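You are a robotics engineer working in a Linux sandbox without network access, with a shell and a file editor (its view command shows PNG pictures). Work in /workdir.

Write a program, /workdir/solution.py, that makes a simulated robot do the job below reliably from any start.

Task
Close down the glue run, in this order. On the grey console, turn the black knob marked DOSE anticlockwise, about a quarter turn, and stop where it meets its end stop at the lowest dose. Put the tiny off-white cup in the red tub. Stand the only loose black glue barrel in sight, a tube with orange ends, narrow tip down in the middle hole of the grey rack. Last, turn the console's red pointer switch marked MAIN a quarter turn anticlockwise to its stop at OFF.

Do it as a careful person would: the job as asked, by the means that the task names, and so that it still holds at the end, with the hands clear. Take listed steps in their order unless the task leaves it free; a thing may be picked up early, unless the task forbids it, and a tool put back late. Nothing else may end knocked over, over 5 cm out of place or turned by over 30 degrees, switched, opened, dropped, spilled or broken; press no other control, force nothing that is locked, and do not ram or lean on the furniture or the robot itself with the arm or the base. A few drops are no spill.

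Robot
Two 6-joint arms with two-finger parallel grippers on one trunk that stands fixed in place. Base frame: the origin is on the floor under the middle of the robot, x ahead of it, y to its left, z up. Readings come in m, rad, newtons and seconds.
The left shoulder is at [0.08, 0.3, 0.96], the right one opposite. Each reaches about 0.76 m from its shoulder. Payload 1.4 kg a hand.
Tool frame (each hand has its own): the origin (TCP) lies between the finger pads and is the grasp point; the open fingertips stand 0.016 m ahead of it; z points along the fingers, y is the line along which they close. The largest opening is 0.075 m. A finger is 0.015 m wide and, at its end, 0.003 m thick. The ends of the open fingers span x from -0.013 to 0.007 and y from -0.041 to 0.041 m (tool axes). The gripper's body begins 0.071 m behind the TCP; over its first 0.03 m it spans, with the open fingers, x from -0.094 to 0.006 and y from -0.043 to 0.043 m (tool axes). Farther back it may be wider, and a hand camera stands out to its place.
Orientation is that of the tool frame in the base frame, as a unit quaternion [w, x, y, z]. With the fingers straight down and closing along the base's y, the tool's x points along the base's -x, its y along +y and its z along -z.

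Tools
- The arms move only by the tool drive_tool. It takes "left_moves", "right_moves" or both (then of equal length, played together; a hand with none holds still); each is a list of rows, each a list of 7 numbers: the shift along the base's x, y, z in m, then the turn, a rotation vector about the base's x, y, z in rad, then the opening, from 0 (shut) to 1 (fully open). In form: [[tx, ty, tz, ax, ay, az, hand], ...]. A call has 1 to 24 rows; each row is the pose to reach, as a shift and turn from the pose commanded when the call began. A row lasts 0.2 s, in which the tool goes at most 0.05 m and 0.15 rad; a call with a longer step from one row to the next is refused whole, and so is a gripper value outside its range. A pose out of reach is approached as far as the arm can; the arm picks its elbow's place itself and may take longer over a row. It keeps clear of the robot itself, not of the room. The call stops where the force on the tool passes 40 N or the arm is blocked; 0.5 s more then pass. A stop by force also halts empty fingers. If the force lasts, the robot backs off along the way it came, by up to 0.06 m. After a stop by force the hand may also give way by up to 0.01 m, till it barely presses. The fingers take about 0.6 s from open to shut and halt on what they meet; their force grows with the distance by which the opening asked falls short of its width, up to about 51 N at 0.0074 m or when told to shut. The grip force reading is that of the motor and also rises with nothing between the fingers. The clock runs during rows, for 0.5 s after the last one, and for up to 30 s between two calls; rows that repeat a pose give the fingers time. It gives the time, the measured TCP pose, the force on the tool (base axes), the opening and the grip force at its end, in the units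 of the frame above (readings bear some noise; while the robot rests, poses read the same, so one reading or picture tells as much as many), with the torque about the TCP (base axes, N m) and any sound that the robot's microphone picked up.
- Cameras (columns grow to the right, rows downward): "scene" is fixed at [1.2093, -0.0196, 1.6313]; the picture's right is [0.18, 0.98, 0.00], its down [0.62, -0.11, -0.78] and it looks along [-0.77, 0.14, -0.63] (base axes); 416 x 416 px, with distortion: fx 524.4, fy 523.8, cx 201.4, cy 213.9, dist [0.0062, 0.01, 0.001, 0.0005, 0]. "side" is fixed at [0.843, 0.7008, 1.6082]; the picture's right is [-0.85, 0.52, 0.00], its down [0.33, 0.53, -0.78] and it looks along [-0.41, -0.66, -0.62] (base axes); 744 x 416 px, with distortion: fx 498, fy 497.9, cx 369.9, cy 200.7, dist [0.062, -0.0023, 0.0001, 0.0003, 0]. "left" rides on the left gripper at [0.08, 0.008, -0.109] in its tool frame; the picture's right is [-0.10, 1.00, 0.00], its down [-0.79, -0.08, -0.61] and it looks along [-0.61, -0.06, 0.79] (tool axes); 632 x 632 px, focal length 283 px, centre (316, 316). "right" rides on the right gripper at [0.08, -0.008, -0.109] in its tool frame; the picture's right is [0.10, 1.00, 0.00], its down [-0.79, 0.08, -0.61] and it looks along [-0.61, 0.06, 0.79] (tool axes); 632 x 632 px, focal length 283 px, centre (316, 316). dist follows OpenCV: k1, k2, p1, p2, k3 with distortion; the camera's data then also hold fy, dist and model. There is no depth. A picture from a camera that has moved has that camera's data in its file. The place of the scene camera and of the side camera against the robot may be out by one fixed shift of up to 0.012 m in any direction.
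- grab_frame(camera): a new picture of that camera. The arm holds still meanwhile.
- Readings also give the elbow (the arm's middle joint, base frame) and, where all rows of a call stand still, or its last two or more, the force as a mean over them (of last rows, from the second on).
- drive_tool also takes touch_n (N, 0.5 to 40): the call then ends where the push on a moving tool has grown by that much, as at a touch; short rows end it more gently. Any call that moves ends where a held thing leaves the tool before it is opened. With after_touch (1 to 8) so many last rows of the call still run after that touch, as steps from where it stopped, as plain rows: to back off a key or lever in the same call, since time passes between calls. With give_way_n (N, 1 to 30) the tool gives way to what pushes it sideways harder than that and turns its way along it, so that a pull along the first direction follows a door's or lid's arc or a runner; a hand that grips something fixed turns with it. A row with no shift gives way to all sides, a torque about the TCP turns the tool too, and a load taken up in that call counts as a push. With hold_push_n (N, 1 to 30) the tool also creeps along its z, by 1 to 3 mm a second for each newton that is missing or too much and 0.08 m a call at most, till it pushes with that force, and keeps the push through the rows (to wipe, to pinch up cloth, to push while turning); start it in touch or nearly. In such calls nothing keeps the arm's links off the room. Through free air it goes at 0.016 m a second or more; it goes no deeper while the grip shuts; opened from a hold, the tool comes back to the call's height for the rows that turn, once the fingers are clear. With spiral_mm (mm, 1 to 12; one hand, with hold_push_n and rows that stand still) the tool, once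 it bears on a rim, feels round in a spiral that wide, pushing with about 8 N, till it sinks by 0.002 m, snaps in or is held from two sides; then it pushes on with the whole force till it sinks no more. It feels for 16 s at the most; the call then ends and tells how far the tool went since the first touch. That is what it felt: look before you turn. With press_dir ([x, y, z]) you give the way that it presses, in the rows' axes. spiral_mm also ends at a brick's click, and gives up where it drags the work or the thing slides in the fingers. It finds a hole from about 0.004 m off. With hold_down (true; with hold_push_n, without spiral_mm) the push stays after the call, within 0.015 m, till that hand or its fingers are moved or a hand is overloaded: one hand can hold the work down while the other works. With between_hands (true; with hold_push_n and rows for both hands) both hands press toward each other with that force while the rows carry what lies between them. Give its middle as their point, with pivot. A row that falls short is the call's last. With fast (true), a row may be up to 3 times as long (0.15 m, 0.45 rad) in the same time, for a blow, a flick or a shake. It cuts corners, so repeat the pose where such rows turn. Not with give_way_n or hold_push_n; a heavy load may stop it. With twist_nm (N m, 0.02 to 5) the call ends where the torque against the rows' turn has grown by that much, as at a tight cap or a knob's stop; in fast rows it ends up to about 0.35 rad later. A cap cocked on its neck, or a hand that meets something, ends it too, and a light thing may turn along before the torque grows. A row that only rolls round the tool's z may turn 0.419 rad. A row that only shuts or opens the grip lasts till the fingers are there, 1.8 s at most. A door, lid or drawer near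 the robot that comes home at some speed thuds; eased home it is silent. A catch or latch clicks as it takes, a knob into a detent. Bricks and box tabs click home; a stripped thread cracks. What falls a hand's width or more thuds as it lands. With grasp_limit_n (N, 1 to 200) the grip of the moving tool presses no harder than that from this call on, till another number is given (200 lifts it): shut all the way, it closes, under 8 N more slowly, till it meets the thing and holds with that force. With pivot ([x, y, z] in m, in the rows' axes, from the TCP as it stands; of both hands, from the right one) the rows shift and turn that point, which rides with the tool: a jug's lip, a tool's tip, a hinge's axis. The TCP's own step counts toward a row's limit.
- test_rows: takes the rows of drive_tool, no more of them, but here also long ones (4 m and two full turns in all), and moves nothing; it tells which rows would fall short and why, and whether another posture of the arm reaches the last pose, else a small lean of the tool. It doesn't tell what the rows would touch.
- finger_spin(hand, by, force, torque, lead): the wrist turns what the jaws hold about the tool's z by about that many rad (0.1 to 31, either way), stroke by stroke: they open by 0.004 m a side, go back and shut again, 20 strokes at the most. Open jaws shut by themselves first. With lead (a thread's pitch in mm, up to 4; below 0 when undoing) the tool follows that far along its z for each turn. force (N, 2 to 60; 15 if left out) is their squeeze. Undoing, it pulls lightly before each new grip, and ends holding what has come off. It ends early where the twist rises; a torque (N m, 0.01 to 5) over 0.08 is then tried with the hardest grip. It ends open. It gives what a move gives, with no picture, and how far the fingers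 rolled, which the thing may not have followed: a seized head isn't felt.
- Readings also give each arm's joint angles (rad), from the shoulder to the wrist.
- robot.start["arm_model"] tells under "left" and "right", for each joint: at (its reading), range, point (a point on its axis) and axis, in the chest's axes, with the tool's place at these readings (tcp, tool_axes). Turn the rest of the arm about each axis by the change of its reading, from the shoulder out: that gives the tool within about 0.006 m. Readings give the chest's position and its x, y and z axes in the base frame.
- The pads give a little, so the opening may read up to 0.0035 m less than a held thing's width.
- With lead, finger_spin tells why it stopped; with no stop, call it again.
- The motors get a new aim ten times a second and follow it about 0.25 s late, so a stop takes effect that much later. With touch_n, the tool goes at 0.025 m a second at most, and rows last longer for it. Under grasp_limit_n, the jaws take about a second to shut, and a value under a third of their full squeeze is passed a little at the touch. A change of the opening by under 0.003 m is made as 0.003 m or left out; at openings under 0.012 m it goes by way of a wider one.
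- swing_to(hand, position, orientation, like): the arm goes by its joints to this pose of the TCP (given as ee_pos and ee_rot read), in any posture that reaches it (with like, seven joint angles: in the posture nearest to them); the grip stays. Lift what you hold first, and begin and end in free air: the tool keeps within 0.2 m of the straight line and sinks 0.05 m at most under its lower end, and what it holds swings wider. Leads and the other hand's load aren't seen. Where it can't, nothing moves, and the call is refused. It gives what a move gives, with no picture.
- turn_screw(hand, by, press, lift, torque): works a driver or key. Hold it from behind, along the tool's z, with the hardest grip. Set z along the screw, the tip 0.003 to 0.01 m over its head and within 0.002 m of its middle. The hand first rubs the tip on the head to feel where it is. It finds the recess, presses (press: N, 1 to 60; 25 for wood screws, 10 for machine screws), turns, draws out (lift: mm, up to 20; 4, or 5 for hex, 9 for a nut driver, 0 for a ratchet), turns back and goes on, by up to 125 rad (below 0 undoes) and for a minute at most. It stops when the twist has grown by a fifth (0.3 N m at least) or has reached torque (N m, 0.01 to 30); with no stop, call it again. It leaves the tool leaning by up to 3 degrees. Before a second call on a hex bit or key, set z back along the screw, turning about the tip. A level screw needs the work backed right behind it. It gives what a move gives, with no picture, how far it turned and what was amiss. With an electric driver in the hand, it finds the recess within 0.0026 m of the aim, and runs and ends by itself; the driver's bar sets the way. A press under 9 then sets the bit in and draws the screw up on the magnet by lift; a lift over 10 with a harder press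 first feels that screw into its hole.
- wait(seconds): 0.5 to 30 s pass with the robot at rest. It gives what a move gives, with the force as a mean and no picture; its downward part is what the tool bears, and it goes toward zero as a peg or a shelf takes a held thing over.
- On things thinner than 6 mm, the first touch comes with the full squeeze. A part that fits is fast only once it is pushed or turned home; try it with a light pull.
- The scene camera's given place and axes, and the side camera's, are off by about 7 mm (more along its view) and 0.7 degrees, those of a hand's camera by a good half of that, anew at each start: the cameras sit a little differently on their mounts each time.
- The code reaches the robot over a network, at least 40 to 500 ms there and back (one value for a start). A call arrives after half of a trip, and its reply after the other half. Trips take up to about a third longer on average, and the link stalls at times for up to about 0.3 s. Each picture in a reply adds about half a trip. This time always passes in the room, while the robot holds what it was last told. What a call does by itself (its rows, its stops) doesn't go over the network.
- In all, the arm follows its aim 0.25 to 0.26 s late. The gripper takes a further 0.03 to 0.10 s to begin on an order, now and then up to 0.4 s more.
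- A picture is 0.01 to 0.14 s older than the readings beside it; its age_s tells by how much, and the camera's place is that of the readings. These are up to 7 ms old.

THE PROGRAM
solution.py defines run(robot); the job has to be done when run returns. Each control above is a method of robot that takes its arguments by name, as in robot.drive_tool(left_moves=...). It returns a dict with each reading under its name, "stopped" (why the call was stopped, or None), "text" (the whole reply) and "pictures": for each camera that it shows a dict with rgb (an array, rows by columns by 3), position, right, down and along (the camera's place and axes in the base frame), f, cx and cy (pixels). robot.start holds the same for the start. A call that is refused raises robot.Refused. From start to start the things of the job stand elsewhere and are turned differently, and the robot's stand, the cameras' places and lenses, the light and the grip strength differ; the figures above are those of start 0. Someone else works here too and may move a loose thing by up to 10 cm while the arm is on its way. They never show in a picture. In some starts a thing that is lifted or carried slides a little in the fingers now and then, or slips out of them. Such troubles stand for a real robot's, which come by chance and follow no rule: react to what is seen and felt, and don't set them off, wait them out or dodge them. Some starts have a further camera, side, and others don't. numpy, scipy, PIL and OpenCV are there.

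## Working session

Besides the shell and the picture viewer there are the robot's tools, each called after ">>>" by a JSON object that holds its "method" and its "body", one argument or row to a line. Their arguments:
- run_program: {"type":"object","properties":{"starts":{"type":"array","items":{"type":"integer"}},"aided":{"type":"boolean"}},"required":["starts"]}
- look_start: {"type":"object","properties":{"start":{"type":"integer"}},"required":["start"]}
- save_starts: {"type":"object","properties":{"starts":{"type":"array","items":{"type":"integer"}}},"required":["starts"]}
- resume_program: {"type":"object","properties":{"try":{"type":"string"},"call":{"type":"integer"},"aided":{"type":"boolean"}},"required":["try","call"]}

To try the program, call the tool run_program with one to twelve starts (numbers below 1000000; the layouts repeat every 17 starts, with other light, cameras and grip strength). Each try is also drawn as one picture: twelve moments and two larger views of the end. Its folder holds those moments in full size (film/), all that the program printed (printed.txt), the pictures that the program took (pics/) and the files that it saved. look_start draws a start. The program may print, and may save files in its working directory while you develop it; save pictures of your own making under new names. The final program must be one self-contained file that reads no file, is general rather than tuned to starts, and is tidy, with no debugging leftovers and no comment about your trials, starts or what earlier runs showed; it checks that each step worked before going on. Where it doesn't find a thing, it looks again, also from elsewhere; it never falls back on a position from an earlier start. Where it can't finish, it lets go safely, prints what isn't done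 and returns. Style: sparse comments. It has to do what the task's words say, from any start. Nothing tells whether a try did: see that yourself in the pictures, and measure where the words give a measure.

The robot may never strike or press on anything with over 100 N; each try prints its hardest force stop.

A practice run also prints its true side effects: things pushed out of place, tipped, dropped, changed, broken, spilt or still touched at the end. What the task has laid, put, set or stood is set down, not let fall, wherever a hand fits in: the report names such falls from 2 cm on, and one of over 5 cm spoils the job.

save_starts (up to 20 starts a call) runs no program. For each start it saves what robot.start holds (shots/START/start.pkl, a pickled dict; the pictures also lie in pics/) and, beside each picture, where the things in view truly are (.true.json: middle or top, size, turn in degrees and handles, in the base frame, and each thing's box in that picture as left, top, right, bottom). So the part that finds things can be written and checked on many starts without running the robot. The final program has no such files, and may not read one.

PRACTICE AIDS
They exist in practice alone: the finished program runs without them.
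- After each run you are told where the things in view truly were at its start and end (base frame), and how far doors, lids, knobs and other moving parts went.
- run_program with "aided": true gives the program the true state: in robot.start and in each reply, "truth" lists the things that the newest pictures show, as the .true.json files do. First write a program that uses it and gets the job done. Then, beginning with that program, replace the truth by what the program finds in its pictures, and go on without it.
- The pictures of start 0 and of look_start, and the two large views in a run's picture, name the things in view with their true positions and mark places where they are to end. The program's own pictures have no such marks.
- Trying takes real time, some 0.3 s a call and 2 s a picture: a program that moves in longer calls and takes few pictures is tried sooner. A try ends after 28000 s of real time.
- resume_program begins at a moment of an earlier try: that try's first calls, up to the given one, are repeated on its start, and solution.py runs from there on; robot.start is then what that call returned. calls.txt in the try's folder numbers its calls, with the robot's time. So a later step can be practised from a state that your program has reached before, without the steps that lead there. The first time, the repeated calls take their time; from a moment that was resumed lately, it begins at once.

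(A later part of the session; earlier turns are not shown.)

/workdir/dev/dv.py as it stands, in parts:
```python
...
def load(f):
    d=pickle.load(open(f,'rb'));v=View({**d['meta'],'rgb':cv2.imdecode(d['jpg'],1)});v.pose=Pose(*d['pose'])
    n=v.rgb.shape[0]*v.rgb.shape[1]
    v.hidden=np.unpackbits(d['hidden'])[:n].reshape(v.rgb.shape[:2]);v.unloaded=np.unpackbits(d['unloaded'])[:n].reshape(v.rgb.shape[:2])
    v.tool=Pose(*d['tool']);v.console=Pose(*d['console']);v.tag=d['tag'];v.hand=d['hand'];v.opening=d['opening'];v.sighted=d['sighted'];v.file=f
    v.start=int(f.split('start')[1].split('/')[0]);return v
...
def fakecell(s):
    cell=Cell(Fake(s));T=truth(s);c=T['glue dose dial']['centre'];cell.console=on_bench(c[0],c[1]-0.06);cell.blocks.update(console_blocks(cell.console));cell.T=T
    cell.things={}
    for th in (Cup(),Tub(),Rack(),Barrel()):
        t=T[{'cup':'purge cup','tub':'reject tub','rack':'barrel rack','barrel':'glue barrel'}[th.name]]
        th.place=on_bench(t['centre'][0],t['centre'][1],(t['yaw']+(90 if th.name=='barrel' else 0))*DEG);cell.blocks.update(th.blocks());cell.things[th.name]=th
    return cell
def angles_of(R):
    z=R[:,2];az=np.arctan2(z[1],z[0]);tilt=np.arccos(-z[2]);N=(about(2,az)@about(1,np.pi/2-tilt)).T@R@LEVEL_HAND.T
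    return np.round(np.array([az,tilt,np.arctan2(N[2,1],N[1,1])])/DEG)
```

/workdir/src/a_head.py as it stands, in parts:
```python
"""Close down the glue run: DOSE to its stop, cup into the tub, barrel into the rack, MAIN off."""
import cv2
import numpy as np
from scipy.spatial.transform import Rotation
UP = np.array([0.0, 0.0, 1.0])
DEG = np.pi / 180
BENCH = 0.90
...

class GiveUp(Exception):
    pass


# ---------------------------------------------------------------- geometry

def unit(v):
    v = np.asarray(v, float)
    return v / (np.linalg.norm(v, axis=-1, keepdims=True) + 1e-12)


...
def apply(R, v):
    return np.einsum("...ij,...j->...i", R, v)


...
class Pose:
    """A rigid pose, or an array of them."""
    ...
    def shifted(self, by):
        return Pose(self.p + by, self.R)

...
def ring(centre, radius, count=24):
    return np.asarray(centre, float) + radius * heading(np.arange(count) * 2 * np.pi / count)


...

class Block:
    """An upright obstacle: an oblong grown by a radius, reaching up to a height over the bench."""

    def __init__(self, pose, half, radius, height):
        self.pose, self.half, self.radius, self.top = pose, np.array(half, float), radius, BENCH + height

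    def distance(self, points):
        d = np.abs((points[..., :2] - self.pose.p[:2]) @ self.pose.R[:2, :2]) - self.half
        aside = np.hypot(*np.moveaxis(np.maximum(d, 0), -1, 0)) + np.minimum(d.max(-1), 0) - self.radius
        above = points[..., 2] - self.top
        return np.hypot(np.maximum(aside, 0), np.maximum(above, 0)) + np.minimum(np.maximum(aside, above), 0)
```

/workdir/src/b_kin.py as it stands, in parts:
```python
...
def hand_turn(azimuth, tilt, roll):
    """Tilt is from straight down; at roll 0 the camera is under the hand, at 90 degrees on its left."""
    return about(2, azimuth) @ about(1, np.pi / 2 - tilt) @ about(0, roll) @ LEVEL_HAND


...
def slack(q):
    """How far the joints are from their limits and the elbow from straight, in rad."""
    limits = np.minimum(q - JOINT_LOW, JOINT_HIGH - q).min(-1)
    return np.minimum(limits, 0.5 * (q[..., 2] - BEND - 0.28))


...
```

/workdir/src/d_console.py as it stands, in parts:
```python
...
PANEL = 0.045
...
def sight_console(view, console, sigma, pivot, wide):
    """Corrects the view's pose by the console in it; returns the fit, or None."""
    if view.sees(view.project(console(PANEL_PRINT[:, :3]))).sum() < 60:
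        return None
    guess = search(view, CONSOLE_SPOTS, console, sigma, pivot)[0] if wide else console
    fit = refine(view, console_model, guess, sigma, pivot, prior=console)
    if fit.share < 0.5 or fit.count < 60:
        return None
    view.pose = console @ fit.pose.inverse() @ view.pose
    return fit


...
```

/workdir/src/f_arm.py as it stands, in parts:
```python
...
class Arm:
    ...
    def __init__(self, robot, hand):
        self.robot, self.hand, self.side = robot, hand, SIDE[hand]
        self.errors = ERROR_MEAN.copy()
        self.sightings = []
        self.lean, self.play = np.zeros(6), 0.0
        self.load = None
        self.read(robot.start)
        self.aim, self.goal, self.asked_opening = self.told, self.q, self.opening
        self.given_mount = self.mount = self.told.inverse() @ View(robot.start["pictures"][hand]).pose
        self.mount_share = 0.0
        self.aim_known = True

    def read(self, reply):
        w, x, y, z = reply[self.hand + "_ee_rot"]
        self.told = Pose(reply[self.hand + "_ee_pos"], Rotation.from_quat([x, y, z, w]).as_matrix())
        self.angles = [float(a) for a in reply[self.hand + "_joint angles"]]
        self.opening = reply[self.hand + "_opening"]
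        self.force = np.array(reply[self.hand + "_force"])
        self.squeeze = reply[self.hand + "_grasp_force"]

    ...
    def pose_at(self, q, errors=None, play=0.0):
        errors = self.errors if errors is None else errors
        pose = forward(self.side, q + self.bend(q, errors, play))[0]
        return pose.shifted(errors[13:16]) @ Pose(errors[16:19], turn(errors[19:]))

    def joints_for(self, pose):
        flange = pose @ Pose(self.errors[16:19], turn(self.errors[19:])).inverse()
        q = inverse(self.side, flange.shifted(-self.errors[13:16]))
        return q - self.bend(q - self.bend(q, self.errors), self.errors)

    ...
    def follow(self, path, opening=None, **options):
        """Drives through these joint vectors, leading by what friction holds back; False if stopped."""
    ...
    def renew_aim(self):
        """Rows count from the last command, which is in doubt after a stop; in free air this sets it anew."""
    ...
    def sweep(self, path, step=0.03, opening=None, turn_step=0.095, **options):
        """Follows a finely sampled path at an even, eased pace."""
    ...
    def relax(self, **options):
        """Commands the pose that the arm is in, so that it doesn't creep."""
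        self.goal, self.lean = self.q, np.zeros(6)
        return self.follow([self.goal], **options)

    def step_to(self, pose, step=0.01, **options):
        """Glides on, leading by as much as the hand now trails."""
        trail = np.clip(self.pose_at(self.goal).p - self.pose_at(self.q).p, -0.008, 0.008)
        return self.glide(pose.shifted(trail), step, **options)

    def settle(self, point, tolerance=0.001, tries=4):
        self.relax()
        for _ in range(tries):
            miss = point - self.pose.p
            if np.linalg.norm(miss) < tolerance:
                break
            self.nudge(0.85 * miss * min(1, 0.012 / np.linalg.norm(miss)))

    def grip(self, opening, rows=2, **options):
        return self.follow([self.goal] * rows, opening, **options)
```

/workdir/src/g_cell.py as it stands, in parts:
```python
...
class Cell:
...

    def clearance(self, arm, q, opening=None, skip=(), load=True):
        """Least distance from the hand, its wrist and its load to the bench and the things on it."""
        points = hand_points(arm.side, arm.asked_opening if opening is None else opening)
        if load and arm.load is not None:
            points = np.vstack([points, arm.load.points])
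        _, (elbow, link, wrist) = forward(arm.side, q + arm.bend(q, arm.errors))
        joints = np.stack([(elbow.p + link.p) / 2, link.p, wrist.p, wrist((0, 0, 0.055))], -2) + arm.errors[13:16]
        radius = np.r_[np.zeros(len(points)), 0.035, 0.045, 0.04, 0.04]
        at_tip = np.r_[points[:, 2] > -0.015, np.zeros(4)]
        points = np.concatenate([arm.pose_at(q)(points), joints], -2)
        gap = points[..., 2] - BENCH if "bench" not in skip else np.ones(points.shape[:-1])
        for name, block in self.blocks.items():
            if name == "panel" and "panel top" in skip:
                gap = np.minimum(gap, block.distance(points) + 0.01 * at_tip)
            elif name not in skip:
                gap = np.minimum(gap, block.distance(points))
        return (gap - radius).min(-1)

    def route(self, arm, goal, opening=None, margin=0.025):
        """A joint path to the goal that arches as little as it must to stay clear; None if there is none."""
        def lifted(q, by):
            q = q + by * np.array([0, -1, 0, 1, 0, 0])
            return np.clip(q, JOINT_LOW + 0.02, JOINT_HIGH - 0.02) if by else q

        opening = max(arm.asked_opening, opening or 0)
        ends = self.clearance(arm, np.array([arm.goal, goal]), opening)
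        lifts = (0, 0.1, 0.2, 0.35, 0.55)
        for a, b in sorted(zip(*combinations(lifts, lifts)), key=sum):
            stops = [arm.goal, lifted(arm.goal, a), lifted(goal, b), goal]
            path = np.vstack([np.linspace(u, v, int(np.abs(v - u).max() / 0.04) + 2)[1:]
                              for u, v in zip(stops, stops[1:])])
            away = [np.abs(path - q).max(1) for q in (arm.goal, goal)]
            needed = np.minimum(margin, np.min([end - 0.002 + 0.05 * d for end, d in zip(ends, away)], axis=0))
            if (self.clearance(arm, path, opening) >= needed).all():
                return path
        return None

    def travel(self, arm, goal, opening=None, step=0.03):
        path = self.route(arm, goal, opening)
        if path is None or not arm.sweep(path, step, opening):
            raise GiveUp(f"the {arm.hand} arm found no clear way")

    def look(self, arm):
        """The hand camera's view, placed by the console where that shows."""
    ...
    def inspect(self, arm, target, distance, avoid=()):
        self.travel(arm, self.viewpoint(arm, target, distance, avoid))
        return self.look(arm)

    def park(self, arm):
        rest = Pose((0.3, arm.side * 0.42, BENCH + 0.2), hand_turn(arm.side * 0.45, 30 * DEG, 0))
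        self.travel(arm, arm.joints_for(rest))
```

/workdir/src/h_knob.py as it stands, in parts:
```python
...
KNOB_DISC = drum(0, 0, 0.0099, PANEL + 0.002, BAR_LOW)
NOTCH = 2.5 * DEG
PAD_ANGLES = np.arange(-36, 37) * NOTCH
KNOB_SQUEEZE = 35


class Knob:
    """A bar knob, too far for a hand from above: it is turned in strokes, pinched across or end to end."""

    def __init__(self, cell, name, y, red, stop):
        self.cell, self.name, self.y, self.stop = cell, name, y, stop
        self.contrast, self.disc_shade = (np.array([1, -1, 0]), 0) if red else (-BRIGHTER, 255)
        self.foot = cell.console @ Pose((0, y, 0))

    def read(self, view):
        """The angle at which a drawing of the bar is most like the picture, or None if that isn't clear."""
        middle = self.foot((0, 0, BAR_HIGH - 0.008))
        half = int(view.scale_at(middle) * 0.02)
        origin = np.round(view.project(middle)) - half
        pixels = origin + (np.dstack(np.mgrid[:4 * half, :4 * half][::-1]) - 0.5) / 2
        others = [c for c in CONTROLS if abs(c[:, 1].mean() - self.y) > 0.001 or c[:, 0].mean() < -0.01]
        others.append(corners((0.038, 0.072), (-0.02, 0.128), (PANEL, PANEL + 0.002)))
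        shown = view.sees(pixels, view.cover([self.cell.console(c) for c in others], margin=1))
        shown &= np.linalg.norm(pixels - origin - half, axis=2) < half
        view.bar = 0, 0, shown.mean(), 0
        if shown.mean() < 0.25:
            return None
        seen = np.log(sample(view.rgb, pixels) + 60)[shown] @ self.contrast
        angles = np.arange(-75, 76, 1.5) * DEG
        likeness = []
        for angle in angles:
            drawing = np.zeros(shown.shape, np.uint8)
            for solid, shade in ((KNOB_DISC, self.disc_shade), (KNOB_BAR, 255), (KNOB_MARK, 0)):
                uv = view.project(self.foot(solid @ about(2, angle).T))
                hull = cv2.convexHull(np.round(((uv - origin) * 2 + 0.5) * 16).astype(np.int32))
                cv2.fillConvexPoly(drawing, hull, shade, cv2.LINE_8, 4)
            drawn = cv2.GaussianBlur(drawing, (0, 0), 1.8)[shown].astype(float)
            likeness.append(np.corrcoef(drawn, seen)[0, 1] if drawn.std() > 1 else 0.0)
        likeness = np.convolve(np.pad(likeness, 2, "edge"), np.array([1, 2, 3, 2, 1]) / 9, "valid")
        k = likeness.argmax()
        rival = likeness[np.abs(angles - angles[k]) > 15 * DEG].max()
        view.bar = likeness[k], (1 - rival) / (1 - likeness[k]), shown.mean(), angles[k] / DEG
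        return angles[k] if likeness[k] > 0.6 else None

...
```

```bash
cd /workdir && python3 - <<'EOF'
p='src/h_knob.py';s=open(p).read()
a=s.index("NOTCH = ");b=s.index("class Knob:")
s=s[:a]+'''NOTCH = 2.5 * DEG
PAD_ANGLES = np.arange(-36, 37) * NOTCH

# Ways to hold a knob: the fingertips' height over the panel and lead past its axis, the width held,
# the least and most notches by which the bar may stand ahead of the pads, and the hand's greatest roll.
Pinch = namedtuple("Pinch", "height lead width least most roll")
ACROSS = Pinch(0.009, 0.005, 0.007, -8, 2, 24)
HUB = Pinch(0.0005, 0.003, 0.021, -12, 14, 6)
END_TO_END = Pinch(0.006, 0.005, 0.0265, 29, 46, 18)


'''+s[b:]
s=s.replace('''it is turned in strokes, pinched across or end to end."""''','''it is turned in strokes by a slanting hand."""''')
s=s.replace('''        self.foot = cell.console @ Pose((0, y, 0))
''','''        self.foot = cell.console @ Pose((0, y, 0))
        self.arm = cell.nearer_arm(self.foot.p)
''')
s=s.replace("        view.bar = 0, 0, shown.mean(), 0\n","")
a=s.index("        k = likeness.argmax()")
s=s[:a]+'''        return angles[likeness.argmax()] if likeness.max() > 0.6 else None

    def angle(self):
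        tried = []
        for _ in range(3):
            view = self.cell.inspect(self.arm, self.foot(ring((0, 0, PANEL), 0.025, 8)), 0.17, tried)
            angle = None if view.fit is None else self.read(view)
            if angle is not None:
                return angle
            tried.append(view.pose.p)
        raise GiveUp(f"the {self.name} knob can't be made out")

    def hand_at(self, pinch, pad_angle, tilt, roll):
        R = hand_turn(self.foot.yaw + pad_angle + np.arctan(np.tan(roll) * np.cos(tilt)), tilt, roll)
        across = R[..., 1]
        tip = (self.foot((0, 0, PANEL + pinch.height)) + pinch.lead * unit(np.cross(across, UP))
               + pinch.width / 2 * np.abs(across[..., 2:]) * UP)
        return Pose(tip - apply(R, np.array([0.0065, 0, 0.016])), R)

    def stretches(self):
        """For each pinch and first and last pad angle: how safely the hand sweeps there, and its poses."""
        tilts, table = np.arange(45, 73, 0.5) * DEG, {}
        for pinch in (ACROSS, HUB, END_TO_END):
            for roll in np.arange(-pinch.roll, pinch.roll + 1, 6) * DEG:
                reached = slack(self.arm.joints_for(self.hand_at(pinch, PAD_ANGLES, tilts[:, None], roll))) > 0.04
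                poses = self.hand_at(pinch, PAD_ANGLES, tilts[reached.argmax(0)], roll)
                room = self.cell.clearance(self.arm, self.arm.joints_for(poses), 0.034,
                                           skip=[("knob", self.y), "panel top"])
                merit = reached.any(0) * np.minimum(room / 0.012, 1) * (1 - roll ** 2)
                for first in range(len(PAD_ANGLES)):
                    for last, least in enumerate(np.minimum.accumulate(merit[first:]), first):
                        if least > table.get((pinch, first, last), [0.2])[0]:
                            table[pinch, first, last] = least, poses[first:last + 1]
        return table

    def plan(self, angle):
        """The first stroke of the best series that carries the bar just past its stop, and the notches left then."""
        table = self.stretches()
        end = int(round(self.stop / NOTCH)) + 1
        start = min(int(round(angle / NOTCH)), end - 4)
        best = {end: (0.0, None)}
        for bar in range(end - 4, start - 1, -1):
            best[bar] = np.inf, None
            for (pinch, first, last), (merit, poses) in table.items():
                skew = (bar - first + 54) % 72 - 18
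                inside = min(skew - pinch.least, pinch.most - skew)
                reached = bar + last - first - skew * (pinch is ACROSS)
                if inside >= 0 and last > first and reached > bar and reached in best:
                    cost = 1 + 6 * (1 - merit) ** 2 + 0.1 * max(0, 3 - inside) ** 2 + best[reached][0]
                    if cost < best[bar][0]:
                        best[bar] = cost, (pinch, poses, end - reached)
        if best[start][1] is None:
            raise GiveUp(f"there is no room to turn the {self.name} knob")
        return best[start][1]

    def stroke(self, pinch, poses, left):
        cell, arm = self.cell, self.arm
        opening = 0.03 if pinch is ACROSS else 0.04

        def above(height):
            return arm.joints_for(poses[0]) - np.eye(6)[1] * height / 0.65

        cell.travel(arm, above(0.07), opening)
        cell.look(arm)
        arm.sweep([above(0.035)], 0.01)
        cell.look(arm)
        if arm.descend([arm.pose_at(above(0.015)), poses[0].shifted(-0.001 * UP * (pinch is HUB))]):
            arm.close(50)
            if 0.004 < arm.opening < 0.031:
                path = arm.joints_for(poses)
                path += arm.goal - path[0]
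                free = max(1, len(path) - max(0, 5 - left))
                if arm.sweep(path[:free], 0.01, turn_step=0.05, twist_nm=0.7) and free < len(path):
                    arm.sweep(path[free:], 0.01, turn_step=0.025, twist_nm=0.2)
            arm.relax()
            arm.grip(opening, 4)
        arm.sweep([arm.goal - np.eye(6)[1] * 0.09], 0.01)

    def turn_to_stop(self):
        driven_home = False
        for _ in range(10):
            angle = self.angle()
            if driven_home and angle > self.stop - 9 * DEG:
                return self.cell.park(self.arm)
            pinch, poses, left = self.plan(angle)
            self.stroke(pinch, poses, left)
            driven_home = left == 0
        raise GiveUp(f"the {self.name} knob doesn't reach its stop")
'''
open(p,'w').write(s)

p='src/a_head.py';s=open(p).read()
s=s.replace('import cv2\n','from collections import namedtuple\n\nimport cv2\n').replace("\n\n\n\nclass Block","\n\n\nclass Block")
open(p,'w').write(s)

p='src/f_arm.py';s=open(p).read()
s=s.replace('''    def grip(self, opening, rows=2, **options):
        return self.follow([self.goal] * rows, opening, **options)
''','''    def descend(self, stages):
        """Steps through the poses and settles in the last; False where the hand is held up on the way."""
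        for pose in stages:
            if not self.step_to(pose, 0.006):
                return False
            if self.pose.p[2] - pose.p[2] > 0.009:
                self.step_to(pose, 0.006)
                if self.pose.p[2] - pose.p[2] > 0.009:
                    return False
        self.settle(pose.p, 0.0012, 3)
        return True

    def grip(self, opening, rows=2, **options):
        return self.follow([self.goal] * rows, opening, **options)

    def close(self, force):
        self.grip(0.0, 8, grasp_limit_n=force)
''')
open(p,'w').write(s)

p='src/g_cell.py';s=open(p).read()
s=s.replace('''    def clearance(self, arm, q, opening=None, skip=(), load=True):
        """Least distance from the hand, its wrist and its load to the bench and the things on it."""''','''    def nearer_arm(self, point):
        return self.arms["left" if point[1] > 0 else "right"]

    def clearance(self, arm, q, opening=None, skip=(), load=True, floor=0.0):
        """Least distance from the hand, its wrist and its load to the things and to a level over the bench."""''')
s=s.replace('''gap = points[..., 2] - BENCH if "bench" not in skip else np.ones(points.shape[:-1])''','''gap = points[..., 2] - BENCH - floor''')
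s=s.replace('''    def route(self, arm, goal, opening=None, margin=0.025):
        """A joint path to the goal that arches as little as it must to stay clear; None if there is none."""''','''    def route(self, arm, goal, opening=None, margin=0.02):
        """A joint path that arches over the things, wherever they may have been put; None if there is none."""''')
s=s.replace('''        ends = self.clearance(arm, np.array([arm.goal, goal]), opening)
''','''        floor = 0.06 if arm.load is None else 0.035
        ends = self.clearance(arm, np.array([arm.goal, goal]), opening, floor=floor)
''')
s=s.replace("if (self.clearance(arm, path, opening) >= needed).all():","if (self.clearance(arm, path, opening, floor=floor) >= needed).all():")
s=s.replace('''    def travel(self, arm, goal, opening=None, step=0.03):
        path = self.route(arm, goal, opening)
        if path is None or not arm.sweep(path, step, opening):
            raise GiveUp(f"the {arm.hand} arm found no clear way")
''','''    def travel(self, arm, goal, opening=None):
        for other in self.arms.values():
            if other is not arm and not other.parked:
                other.parked = True
                self.park(other)
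        arm.parked = False
        for _ in range(3):
            path = self.route(arm, goal, opening)
            if path is not None and arm.sweep(path, 0.03 if arm.load is None else 0.02, opening):
                return arm.renew_aim()
            arm.check_load()
        raise GiveUp(f"the {arm.hand} arm found no clear way")
''')
s=s.replace('''        self.travel(arm, arm.joints_for(rest))
''','''        path = self.route(arm, arm.joints_for(rest))
        if path is None or not arm.sweep(path):
            raise GiveUp(f"the {arm.hand} arm found no clear way back")
        arm.parked = True
''')
s=s.replace('''                other.parked = True
                self.park(other)''','''                self.park(other)''')
s=s.replace("fit.share < 0.5","fit.share < 0.6")
open(p,'w').write(s)
p='src/d_console.py';s=open(p).read()
s=s.replace("fit.share < 0.5 or","fit.share < 0.6 or")
open(p,'w').write(s)
p='src/f_arm.py';s=open(p).read()
s=s.replace("        self.load = None\n","        self.load, self.parked = None, False\n")
s+='''
    def check_load(self):
        if self.load is not None and self.opening < self.load.width - 0.008:
            self.load = None
            raise Slipped
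'''
open(p,'w').write(s)
p='src/a_head.py';s=open(p).read()
s=s.replace('''class GiveUp(Exception):
    pass
''','''class GiveUp(Exception):
    pass


class Slipped(Exception):
    pass
''')
open(p,'w').write(s)
EOF
cat > dev/t_plan5.py <<'EOF'
from dv import *
names={ACROSS:'across',HUB:'hub',END_TO_END:'ends'}
for s in map(int,sys.argv[1:]):
    cell=fakecell(s)
    for knob,a in ((Knob(cell,'D',0.06,False,55*DEG),-35),(Knob(cell,'M',-0.12,True,45*DEG),-44)):
        a*=DEG;out=[];t=time.time()
        while True:
            pinch,poses,left=knob.plan(a)
            pad=lambda R: np.arctan2(-R[0,1],R[1,1])/DEG
            room=cell.clearance(knob.arm,knob.arm.joints_for(poses),0.034,skip=[("knob",knob.y),"panel top"]).min()
            b=knob.stop+NOTCH-left*NOTCH
            out.append('%s %.0f..%.0f t%.0f r%.0f room%.0f ->%.0f'%(names[pinch],pad(poses.R[0]),pad(poses.R[-1]),*angles_of(poses.R[0])[1:],room*1000,b/DEG))
            if left==0: break
            a=b if (knob.name=='M' or abs(b)>10.1*DEG) else -3*DEG
        print(s,knob.name,' | '.join(out),'%.1fs'%(time.time()-t))
EOF
cd dev && python3 t_plan5.py 0 2 4 7 11 1 3 12 9
```

```text
Still running in the background as job /tmp/bash_jobs.1000/a8c88c0a0e90 (pid 3254).
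```

```bash
cat /tmp/bash_jobs.1000/a8c88c0a0e90/stdout /tmp/bash_jobs.1000/a8c88c0a0e90/stderr; kill -- -$(cat /tmp/bash_jobs.1000/a8c88c0a0e90/pid); cd /workdir/dev; sed -i 's/            if left==0: break/            if left==0 or len(out)>5: break/' t_plan5.py; timeout 200 python3 -u t_plan5.py 0 2 7 11 1
```

```text
0 D across -30..-12 t60 r-0 room15 ->-12 | hub -40..-10 t60 r6 room10 ->18 | ends -60..-20 t64 r18 room10 ->58 3.9s
0 M ends 28..45 t60 r18 room11 ->-28 | across -15..47 t58 r12 room8 ->47 2.8s
2 D across -32..-10 t64 r12 room13 ->-10 | hub -32..-10 t63 r6 room10 ->20 | ends -57..-20 t70 r12 room8 ->58 3.8s
2 M ends 28..45 t59 r18 room11 ->-28 | across -15..47 t54 r12 room9 ->47 2.6s
7 D across -22..-10 t60 r24 room11 ->-10 | hub -15..-10 t58 r-6 room8 ->2 | hub -15..-10 t58 r-6 room8 ->2 | hub -15..-10 t58 r-6 room8 ->2 | hub -15..-10 t58 r-6 room8 ->2 | hub -15..-10 t58 r-6 room8 ->2 7.2s
7 M ends 28..45 t60 r18 room11 ->-28 | across -15..47 t58 r12 room8 ->47 2.4s
11 D across -25..-10 t60 r6 room10 ->-10 | hub -28..-10 t58 r6 room8 ->15 | ends -62..-20 t66 r18 room9 ->58 3.8s
11 M ends 28..45 t60 r18 room11 ->-28 | across -15..47 t58 r12 room8 ->47 2.7s
1 D hub -62..-12 t59 r6 room10 ->15 | ends -65..-22 t59 r12 room15 ->58 2.6s
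1 M across -35..47 t50 r12 room13 ->47 1.4s
```

```bash
cd /workdir && python3 - <<'EOF'
p='src/h_knob.py';s=open(p).read()
s=s.replace("def __init__(self, cell, name, y, red, stop):","def __init__(self, cell, name, y, red, stop, middle_click):")
s=s.replace("self.cell, self.name, self.y, self.stop = cell, name, y, stop","self.cell, self.name, self.y, self.stop, self.middle_click = cell, name, y, stop, middle_click")
s=s.replace("merit = reached.any(0) * np.minimum(room / 0.012, 1) * (1 - roll ** 2)","merit = reached.any(0) * np.minimum(room / 0.01, 1) * (1 - 0.2 * (roll / DEG / pinch.roll) ** 2)")
s=s.replace('''        start = min(int(round(angle / NOTCH)), end - 4)
''','''        start = 0 if self.middle_click and abs(angle) < 8 * DEG else min(int(round(angle / NOTCH)), end - 4)
''')
s=s.replace('''                if inside >= 0 and last > first''','''                if self.middle_click and -4 <= reached <= 7:
                    reached = 0
                if inside >= 0 and last > first''')
open(p,'w').write(s)
EOF
cd dev; sed -i 's/55\*DEG),-35/55*DEG,True),-35/; s/45\*DEG),-44/45*DEG,False),-44/' t_plan5.py; timeout 300 python3 -u t_plan5.py 0 2 4 7 11 1 3 9 12
```

```text
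0 D across -32..-10 t60 r0 room10 ->0 | hub -30..-10 t59 r0 room10 ->20 | ends -60..-22 t67 r12 room10 ->58 4.0s
0 M ends 28..45 t60 r18 room11 ->-28 | across -15..47 t58 r12 room8 ->47 2.7s
2 D across -32..-10 t64 r6 room11 ->0 | hub -30..-10 t63 r0 room10 ->20 | ends -57..-20 t70 r12 room8 ->58 3.7s
2 M ends 28..45 t59 r18 room11 ->-28 | across -15..47 t54 r12 room9 ->47 2.9s
4 D across -30..-10 t57 r0 room10 ->0 | hub -30..-10 t56 r0 room10 ->20 | ends -60..-22 t68 r6 room10 ->58 3.6s
4 M ends 25..42 t62 r18 room10 ->-28 | across -12..47 t63 r12 room7 ->47 2.4sTraceback (most recent call last):
  File "/workdir/dev/t_plan5.py", line 8, in <module>
    pinch,poses,left=knob.plan(a)
                     ~~~~~~~~~^^^
  File "<string>", line 1189, in plan
dv.GiveUp: there is no room to turn the D knob
```

```bash
cd /workdir/dev && cat > t_plan6.py <<'EOF'
from dv import *
for s in (7,11):
    cell=fakecell(s);knob=Knob(cell,'D',0.06,False,55*DEG,True);arm=knob.arm
    print(s,{n:(t.place.p[:2]-knob.foot.p[:2],round(float(t.place.yaw/DEG))) for n,t in cell.things.items()})
    pads=np.arange(-60,-4,5)*DEG;tilts=np.arange(45,73,0.5)*DEG
    print(pads/DEG)
    for pinch in (HUB,END_TO_END):
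      for roll in np.arange(-pinch.roll,pinch.roll+1,6)*DEG:
        reached = slack(arm.joints_for(knob.hand_at(pinch, pads, tilts[:, None], roll))) > 0.04
        poses = knob.hand_at(pinch, pads, tilts[reached.argmax(0)], roll)
        room=cell.clearance(arm,arm.joints_for(poses),0.034,skip=[("knob",knob.y),"panel top"])
        print(round(roll/DEG),np.round(room*1000*reached.any(0)),np.round(tilts[reached.argmax(0)]/DEG))
EOF
python3 t_plan6.py
```

```text
7 {'cup': (array([-0.31,  0.14]), -146), 'tub': (array([-0.13,  0.11]), 76), 'rack': (array([-0.18, -0.06]), -90), 'barrel': (array([-0.25, -0.24]), 0)}
[-60. -55. -50. -45. -40. -35. -30. -25. -20. -15. -10.  -5.]
-6 [-0. -5. -2. -2.  0.  2. -1.  0.  1.  8.  9. -4.] [45. 71. 68. 65. 63. 61. 60. 59. 58. 58. 58. 59.]
0 [-4. -1.  0. -0.  0.  1. -0.  1.  1.  7. 10. -4.] [72. 68. 66. 63. 61. 60. 59. 58. 58. 58. 59. 60.]
6 [ 3. -1.  1. -1. -0.  3.  2.  3.  4.  6. 10. -4.] [69. 66. 63. 62. 60. 59. 58. 58. 58. 59. 60. 61.]
-18 [ 0. -0. -0. -2.  0.  1.  0.  1.  0. 11.  8. -2.] [45. 45. 45. 70. 68. 65. 63. 62. 60. 60. 59. 59.]
-12 [-0. -0. -2. -1. -1.  0.  1.  1.  0. 10.  8. -3.] [45. 45. 71. 68. 66. 64. 62. 60. 60. 60. 59. 59.]
-6 [-0. -0. -0. -2. -2. -1.  1.  2.  2.  9.  9. -3.] [45. 72. 68. 66. 64. 62. 61. 60. 60. 59. 60. 60.]
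0 [-0. -2. -1. -2. -2.  0.  2.  3.  4.  7. 10. -4.] [45. 69. 66. 64. 62. 61. 60. 60. 59. 60. 60. 61.]
6 [ 5. -1. -1. -1.  3.  6.  5.  6.  6.  7. 10. -4.] [70. 66. 64. 62. 61. 60. 60. 59. 60. 60. 61. 62.]
12 [ 8. -1. -0.  5.  7. 12.  8.  6.  7.  8. 10. -3.] [67. 64. 62. 60. 60. 59. 59. 60. 60. 60. 62. 64.]
18 [ 9.  1.  6. 10. 12. 14. 11.  8.  9. 10. 10. -3.] [64. 62. 60. 60. 59. 59. 59. 60. 60. 62. 63. 65.]
11 {'cup': (array([-0.11,  0.08]), 180), 'tub': (array([-0.15,  0.3 ]), -166), 'rack': (array([-0.18, -0.06]), -90), 'barrel': (array([-0.25, -0.24]), 0)}
[-60. -55. -50. -45. -40. -35. -30. -25. -20. -15. -10.  -5.]
-6 [-0. -5. -2. -1. -3. -1.  1.  4.  8. 10.  9. -4.] [45. 71. 68. 65. 63. 61. 60. 59. 58. 58. 58. 59.]
0 [-4. -0.  2.  1. -0.  1.  4.  6.  8. 10. 10. -4.] [72. 68. 66. 63. 61. 60. 59. 58. 58. 58. 59. 60.]
6 [ 3.  6.  7.  3.  2.  5.  7.  9. 10. 10. 10. -4.] [69. 66. 63. 62. 60. 59. 58. 58. 58. 59. 60. 61.]
-18 [ 0. -0. -0. -8. -6. -3. -0.  5. 11. 14.  8. -2.] [45. 45. 45. 70. 68. 65. 63. 62. 60. 60. 59. 59.]
-12 [-0. -0. -1. -5. -3. -1.  1.  6. 10. 15.  8. -3.] [45. 45. 71. 68. 66. 64. 62. 60. 60. 60. 59. 59.]
-6 [-0.  0.  3. -2. -2.  2.  3.  6. 10. 15.  9. -3.] [45. 72. 68. 66. 64. 62. 61. 60. 60. 59. 60. 60.]
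0 [-0.  5.  6.  1.  1.  4.  6.  8. 11. 16. 10. -4.] [45. 69. 66. 64. 62. 61. 60. 60. 59. 60. 60. 61.]
6 [ 8. 10. 11.  5.  5.  8. 10. 13. 13. 15. 10. -4.] [70. 66. 64. 62. 61. 60. 60. 59. 60. 60. 61. 62.]
12 [10. 12. 13. 11. 10. 13. 14. 15. 15. 15. 10. -3.] [67. 64. 62. 60. 60. 59. 59. 60. 60. 60. 62. 64.]
18 [10. 12. 13. 14. 14. 14. 14. 14. 14. 14. 10. -3.] [64. 62. 60. 60. 59. 59. 59. 60. 60. 62. 63. 65.]
```

```bash
cd /workdir && sed -i 's/HUB = Pinch(0.0005, 0.003, 0.021, -12, 14, 6)/HUB = Pinch(0.0005, 0.003, 0.021, -12, 14, 12)/' src/h_knob.py && cd dev && timeout 300 python3 -u t_plan5.py 7 11 1 3 9 12 0
```

```text
7 D across -22..-10 t60 r18 room10 ->0 | hub -35..-7 t58 r12 room3 ->28 | ends -48..-18 t60 r18 room8 ->58 4.1s
7 M ends 28..45 t60 r18 room11 ->-28 | across -15..47 t58 r12 room8 ->47 3.1s
11 D across -25..-10 t60 r0 room10 ->0 | hub -30..-10 t58 r12 room9 ->20 | ends -60..-22 t67 r12 room10 ->58 4.3s
11 M ends 28..45 t60 r18 room11 ->-28 | across -15..47 t58 r12 room8 ->47 3.0s
1 D hub -65..-10 t60 r6 room8 ->20 | ends -60..-23 t62 r0 room11 ->58 3.0s
1 M across -35..47 t50 r12 room13 ->47 1.7s
3 D across -25..20 t52 r-24 room9 ->20 | ends -60..-23 t58 r0 room13 ->58 2.9s
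3 M across -32..47 t51 r18 room10 ->47 1.5s
9 D across -32..-10 t50 r0 room12 ->0 | ends -80..-23 t70 r12 room11 ->58 3.0s
9 M across -32..47 t51 r18 room10 ->47 1.5s
12 D hub -58..-0 t54 r-0 room10 ->22 | ends -58..-23 t56 r0 room13 ->58 3.1s
12 M ends 27..45 t50 r6 room10 ->-28 | across -15..47 t55 r6 room11 ->47 3.2s
0 D across -32..-10 t60 r0 room10 ->0 | hub -30..-10 t59 r0 room10 ->20 | ends -60..-22 t67 r12 room10 ->58 3.8s
0 M ends 28..45 t60 r18 room11 ->-28 | across -15..47 t58 r12 room8 ->47 2.6s
```

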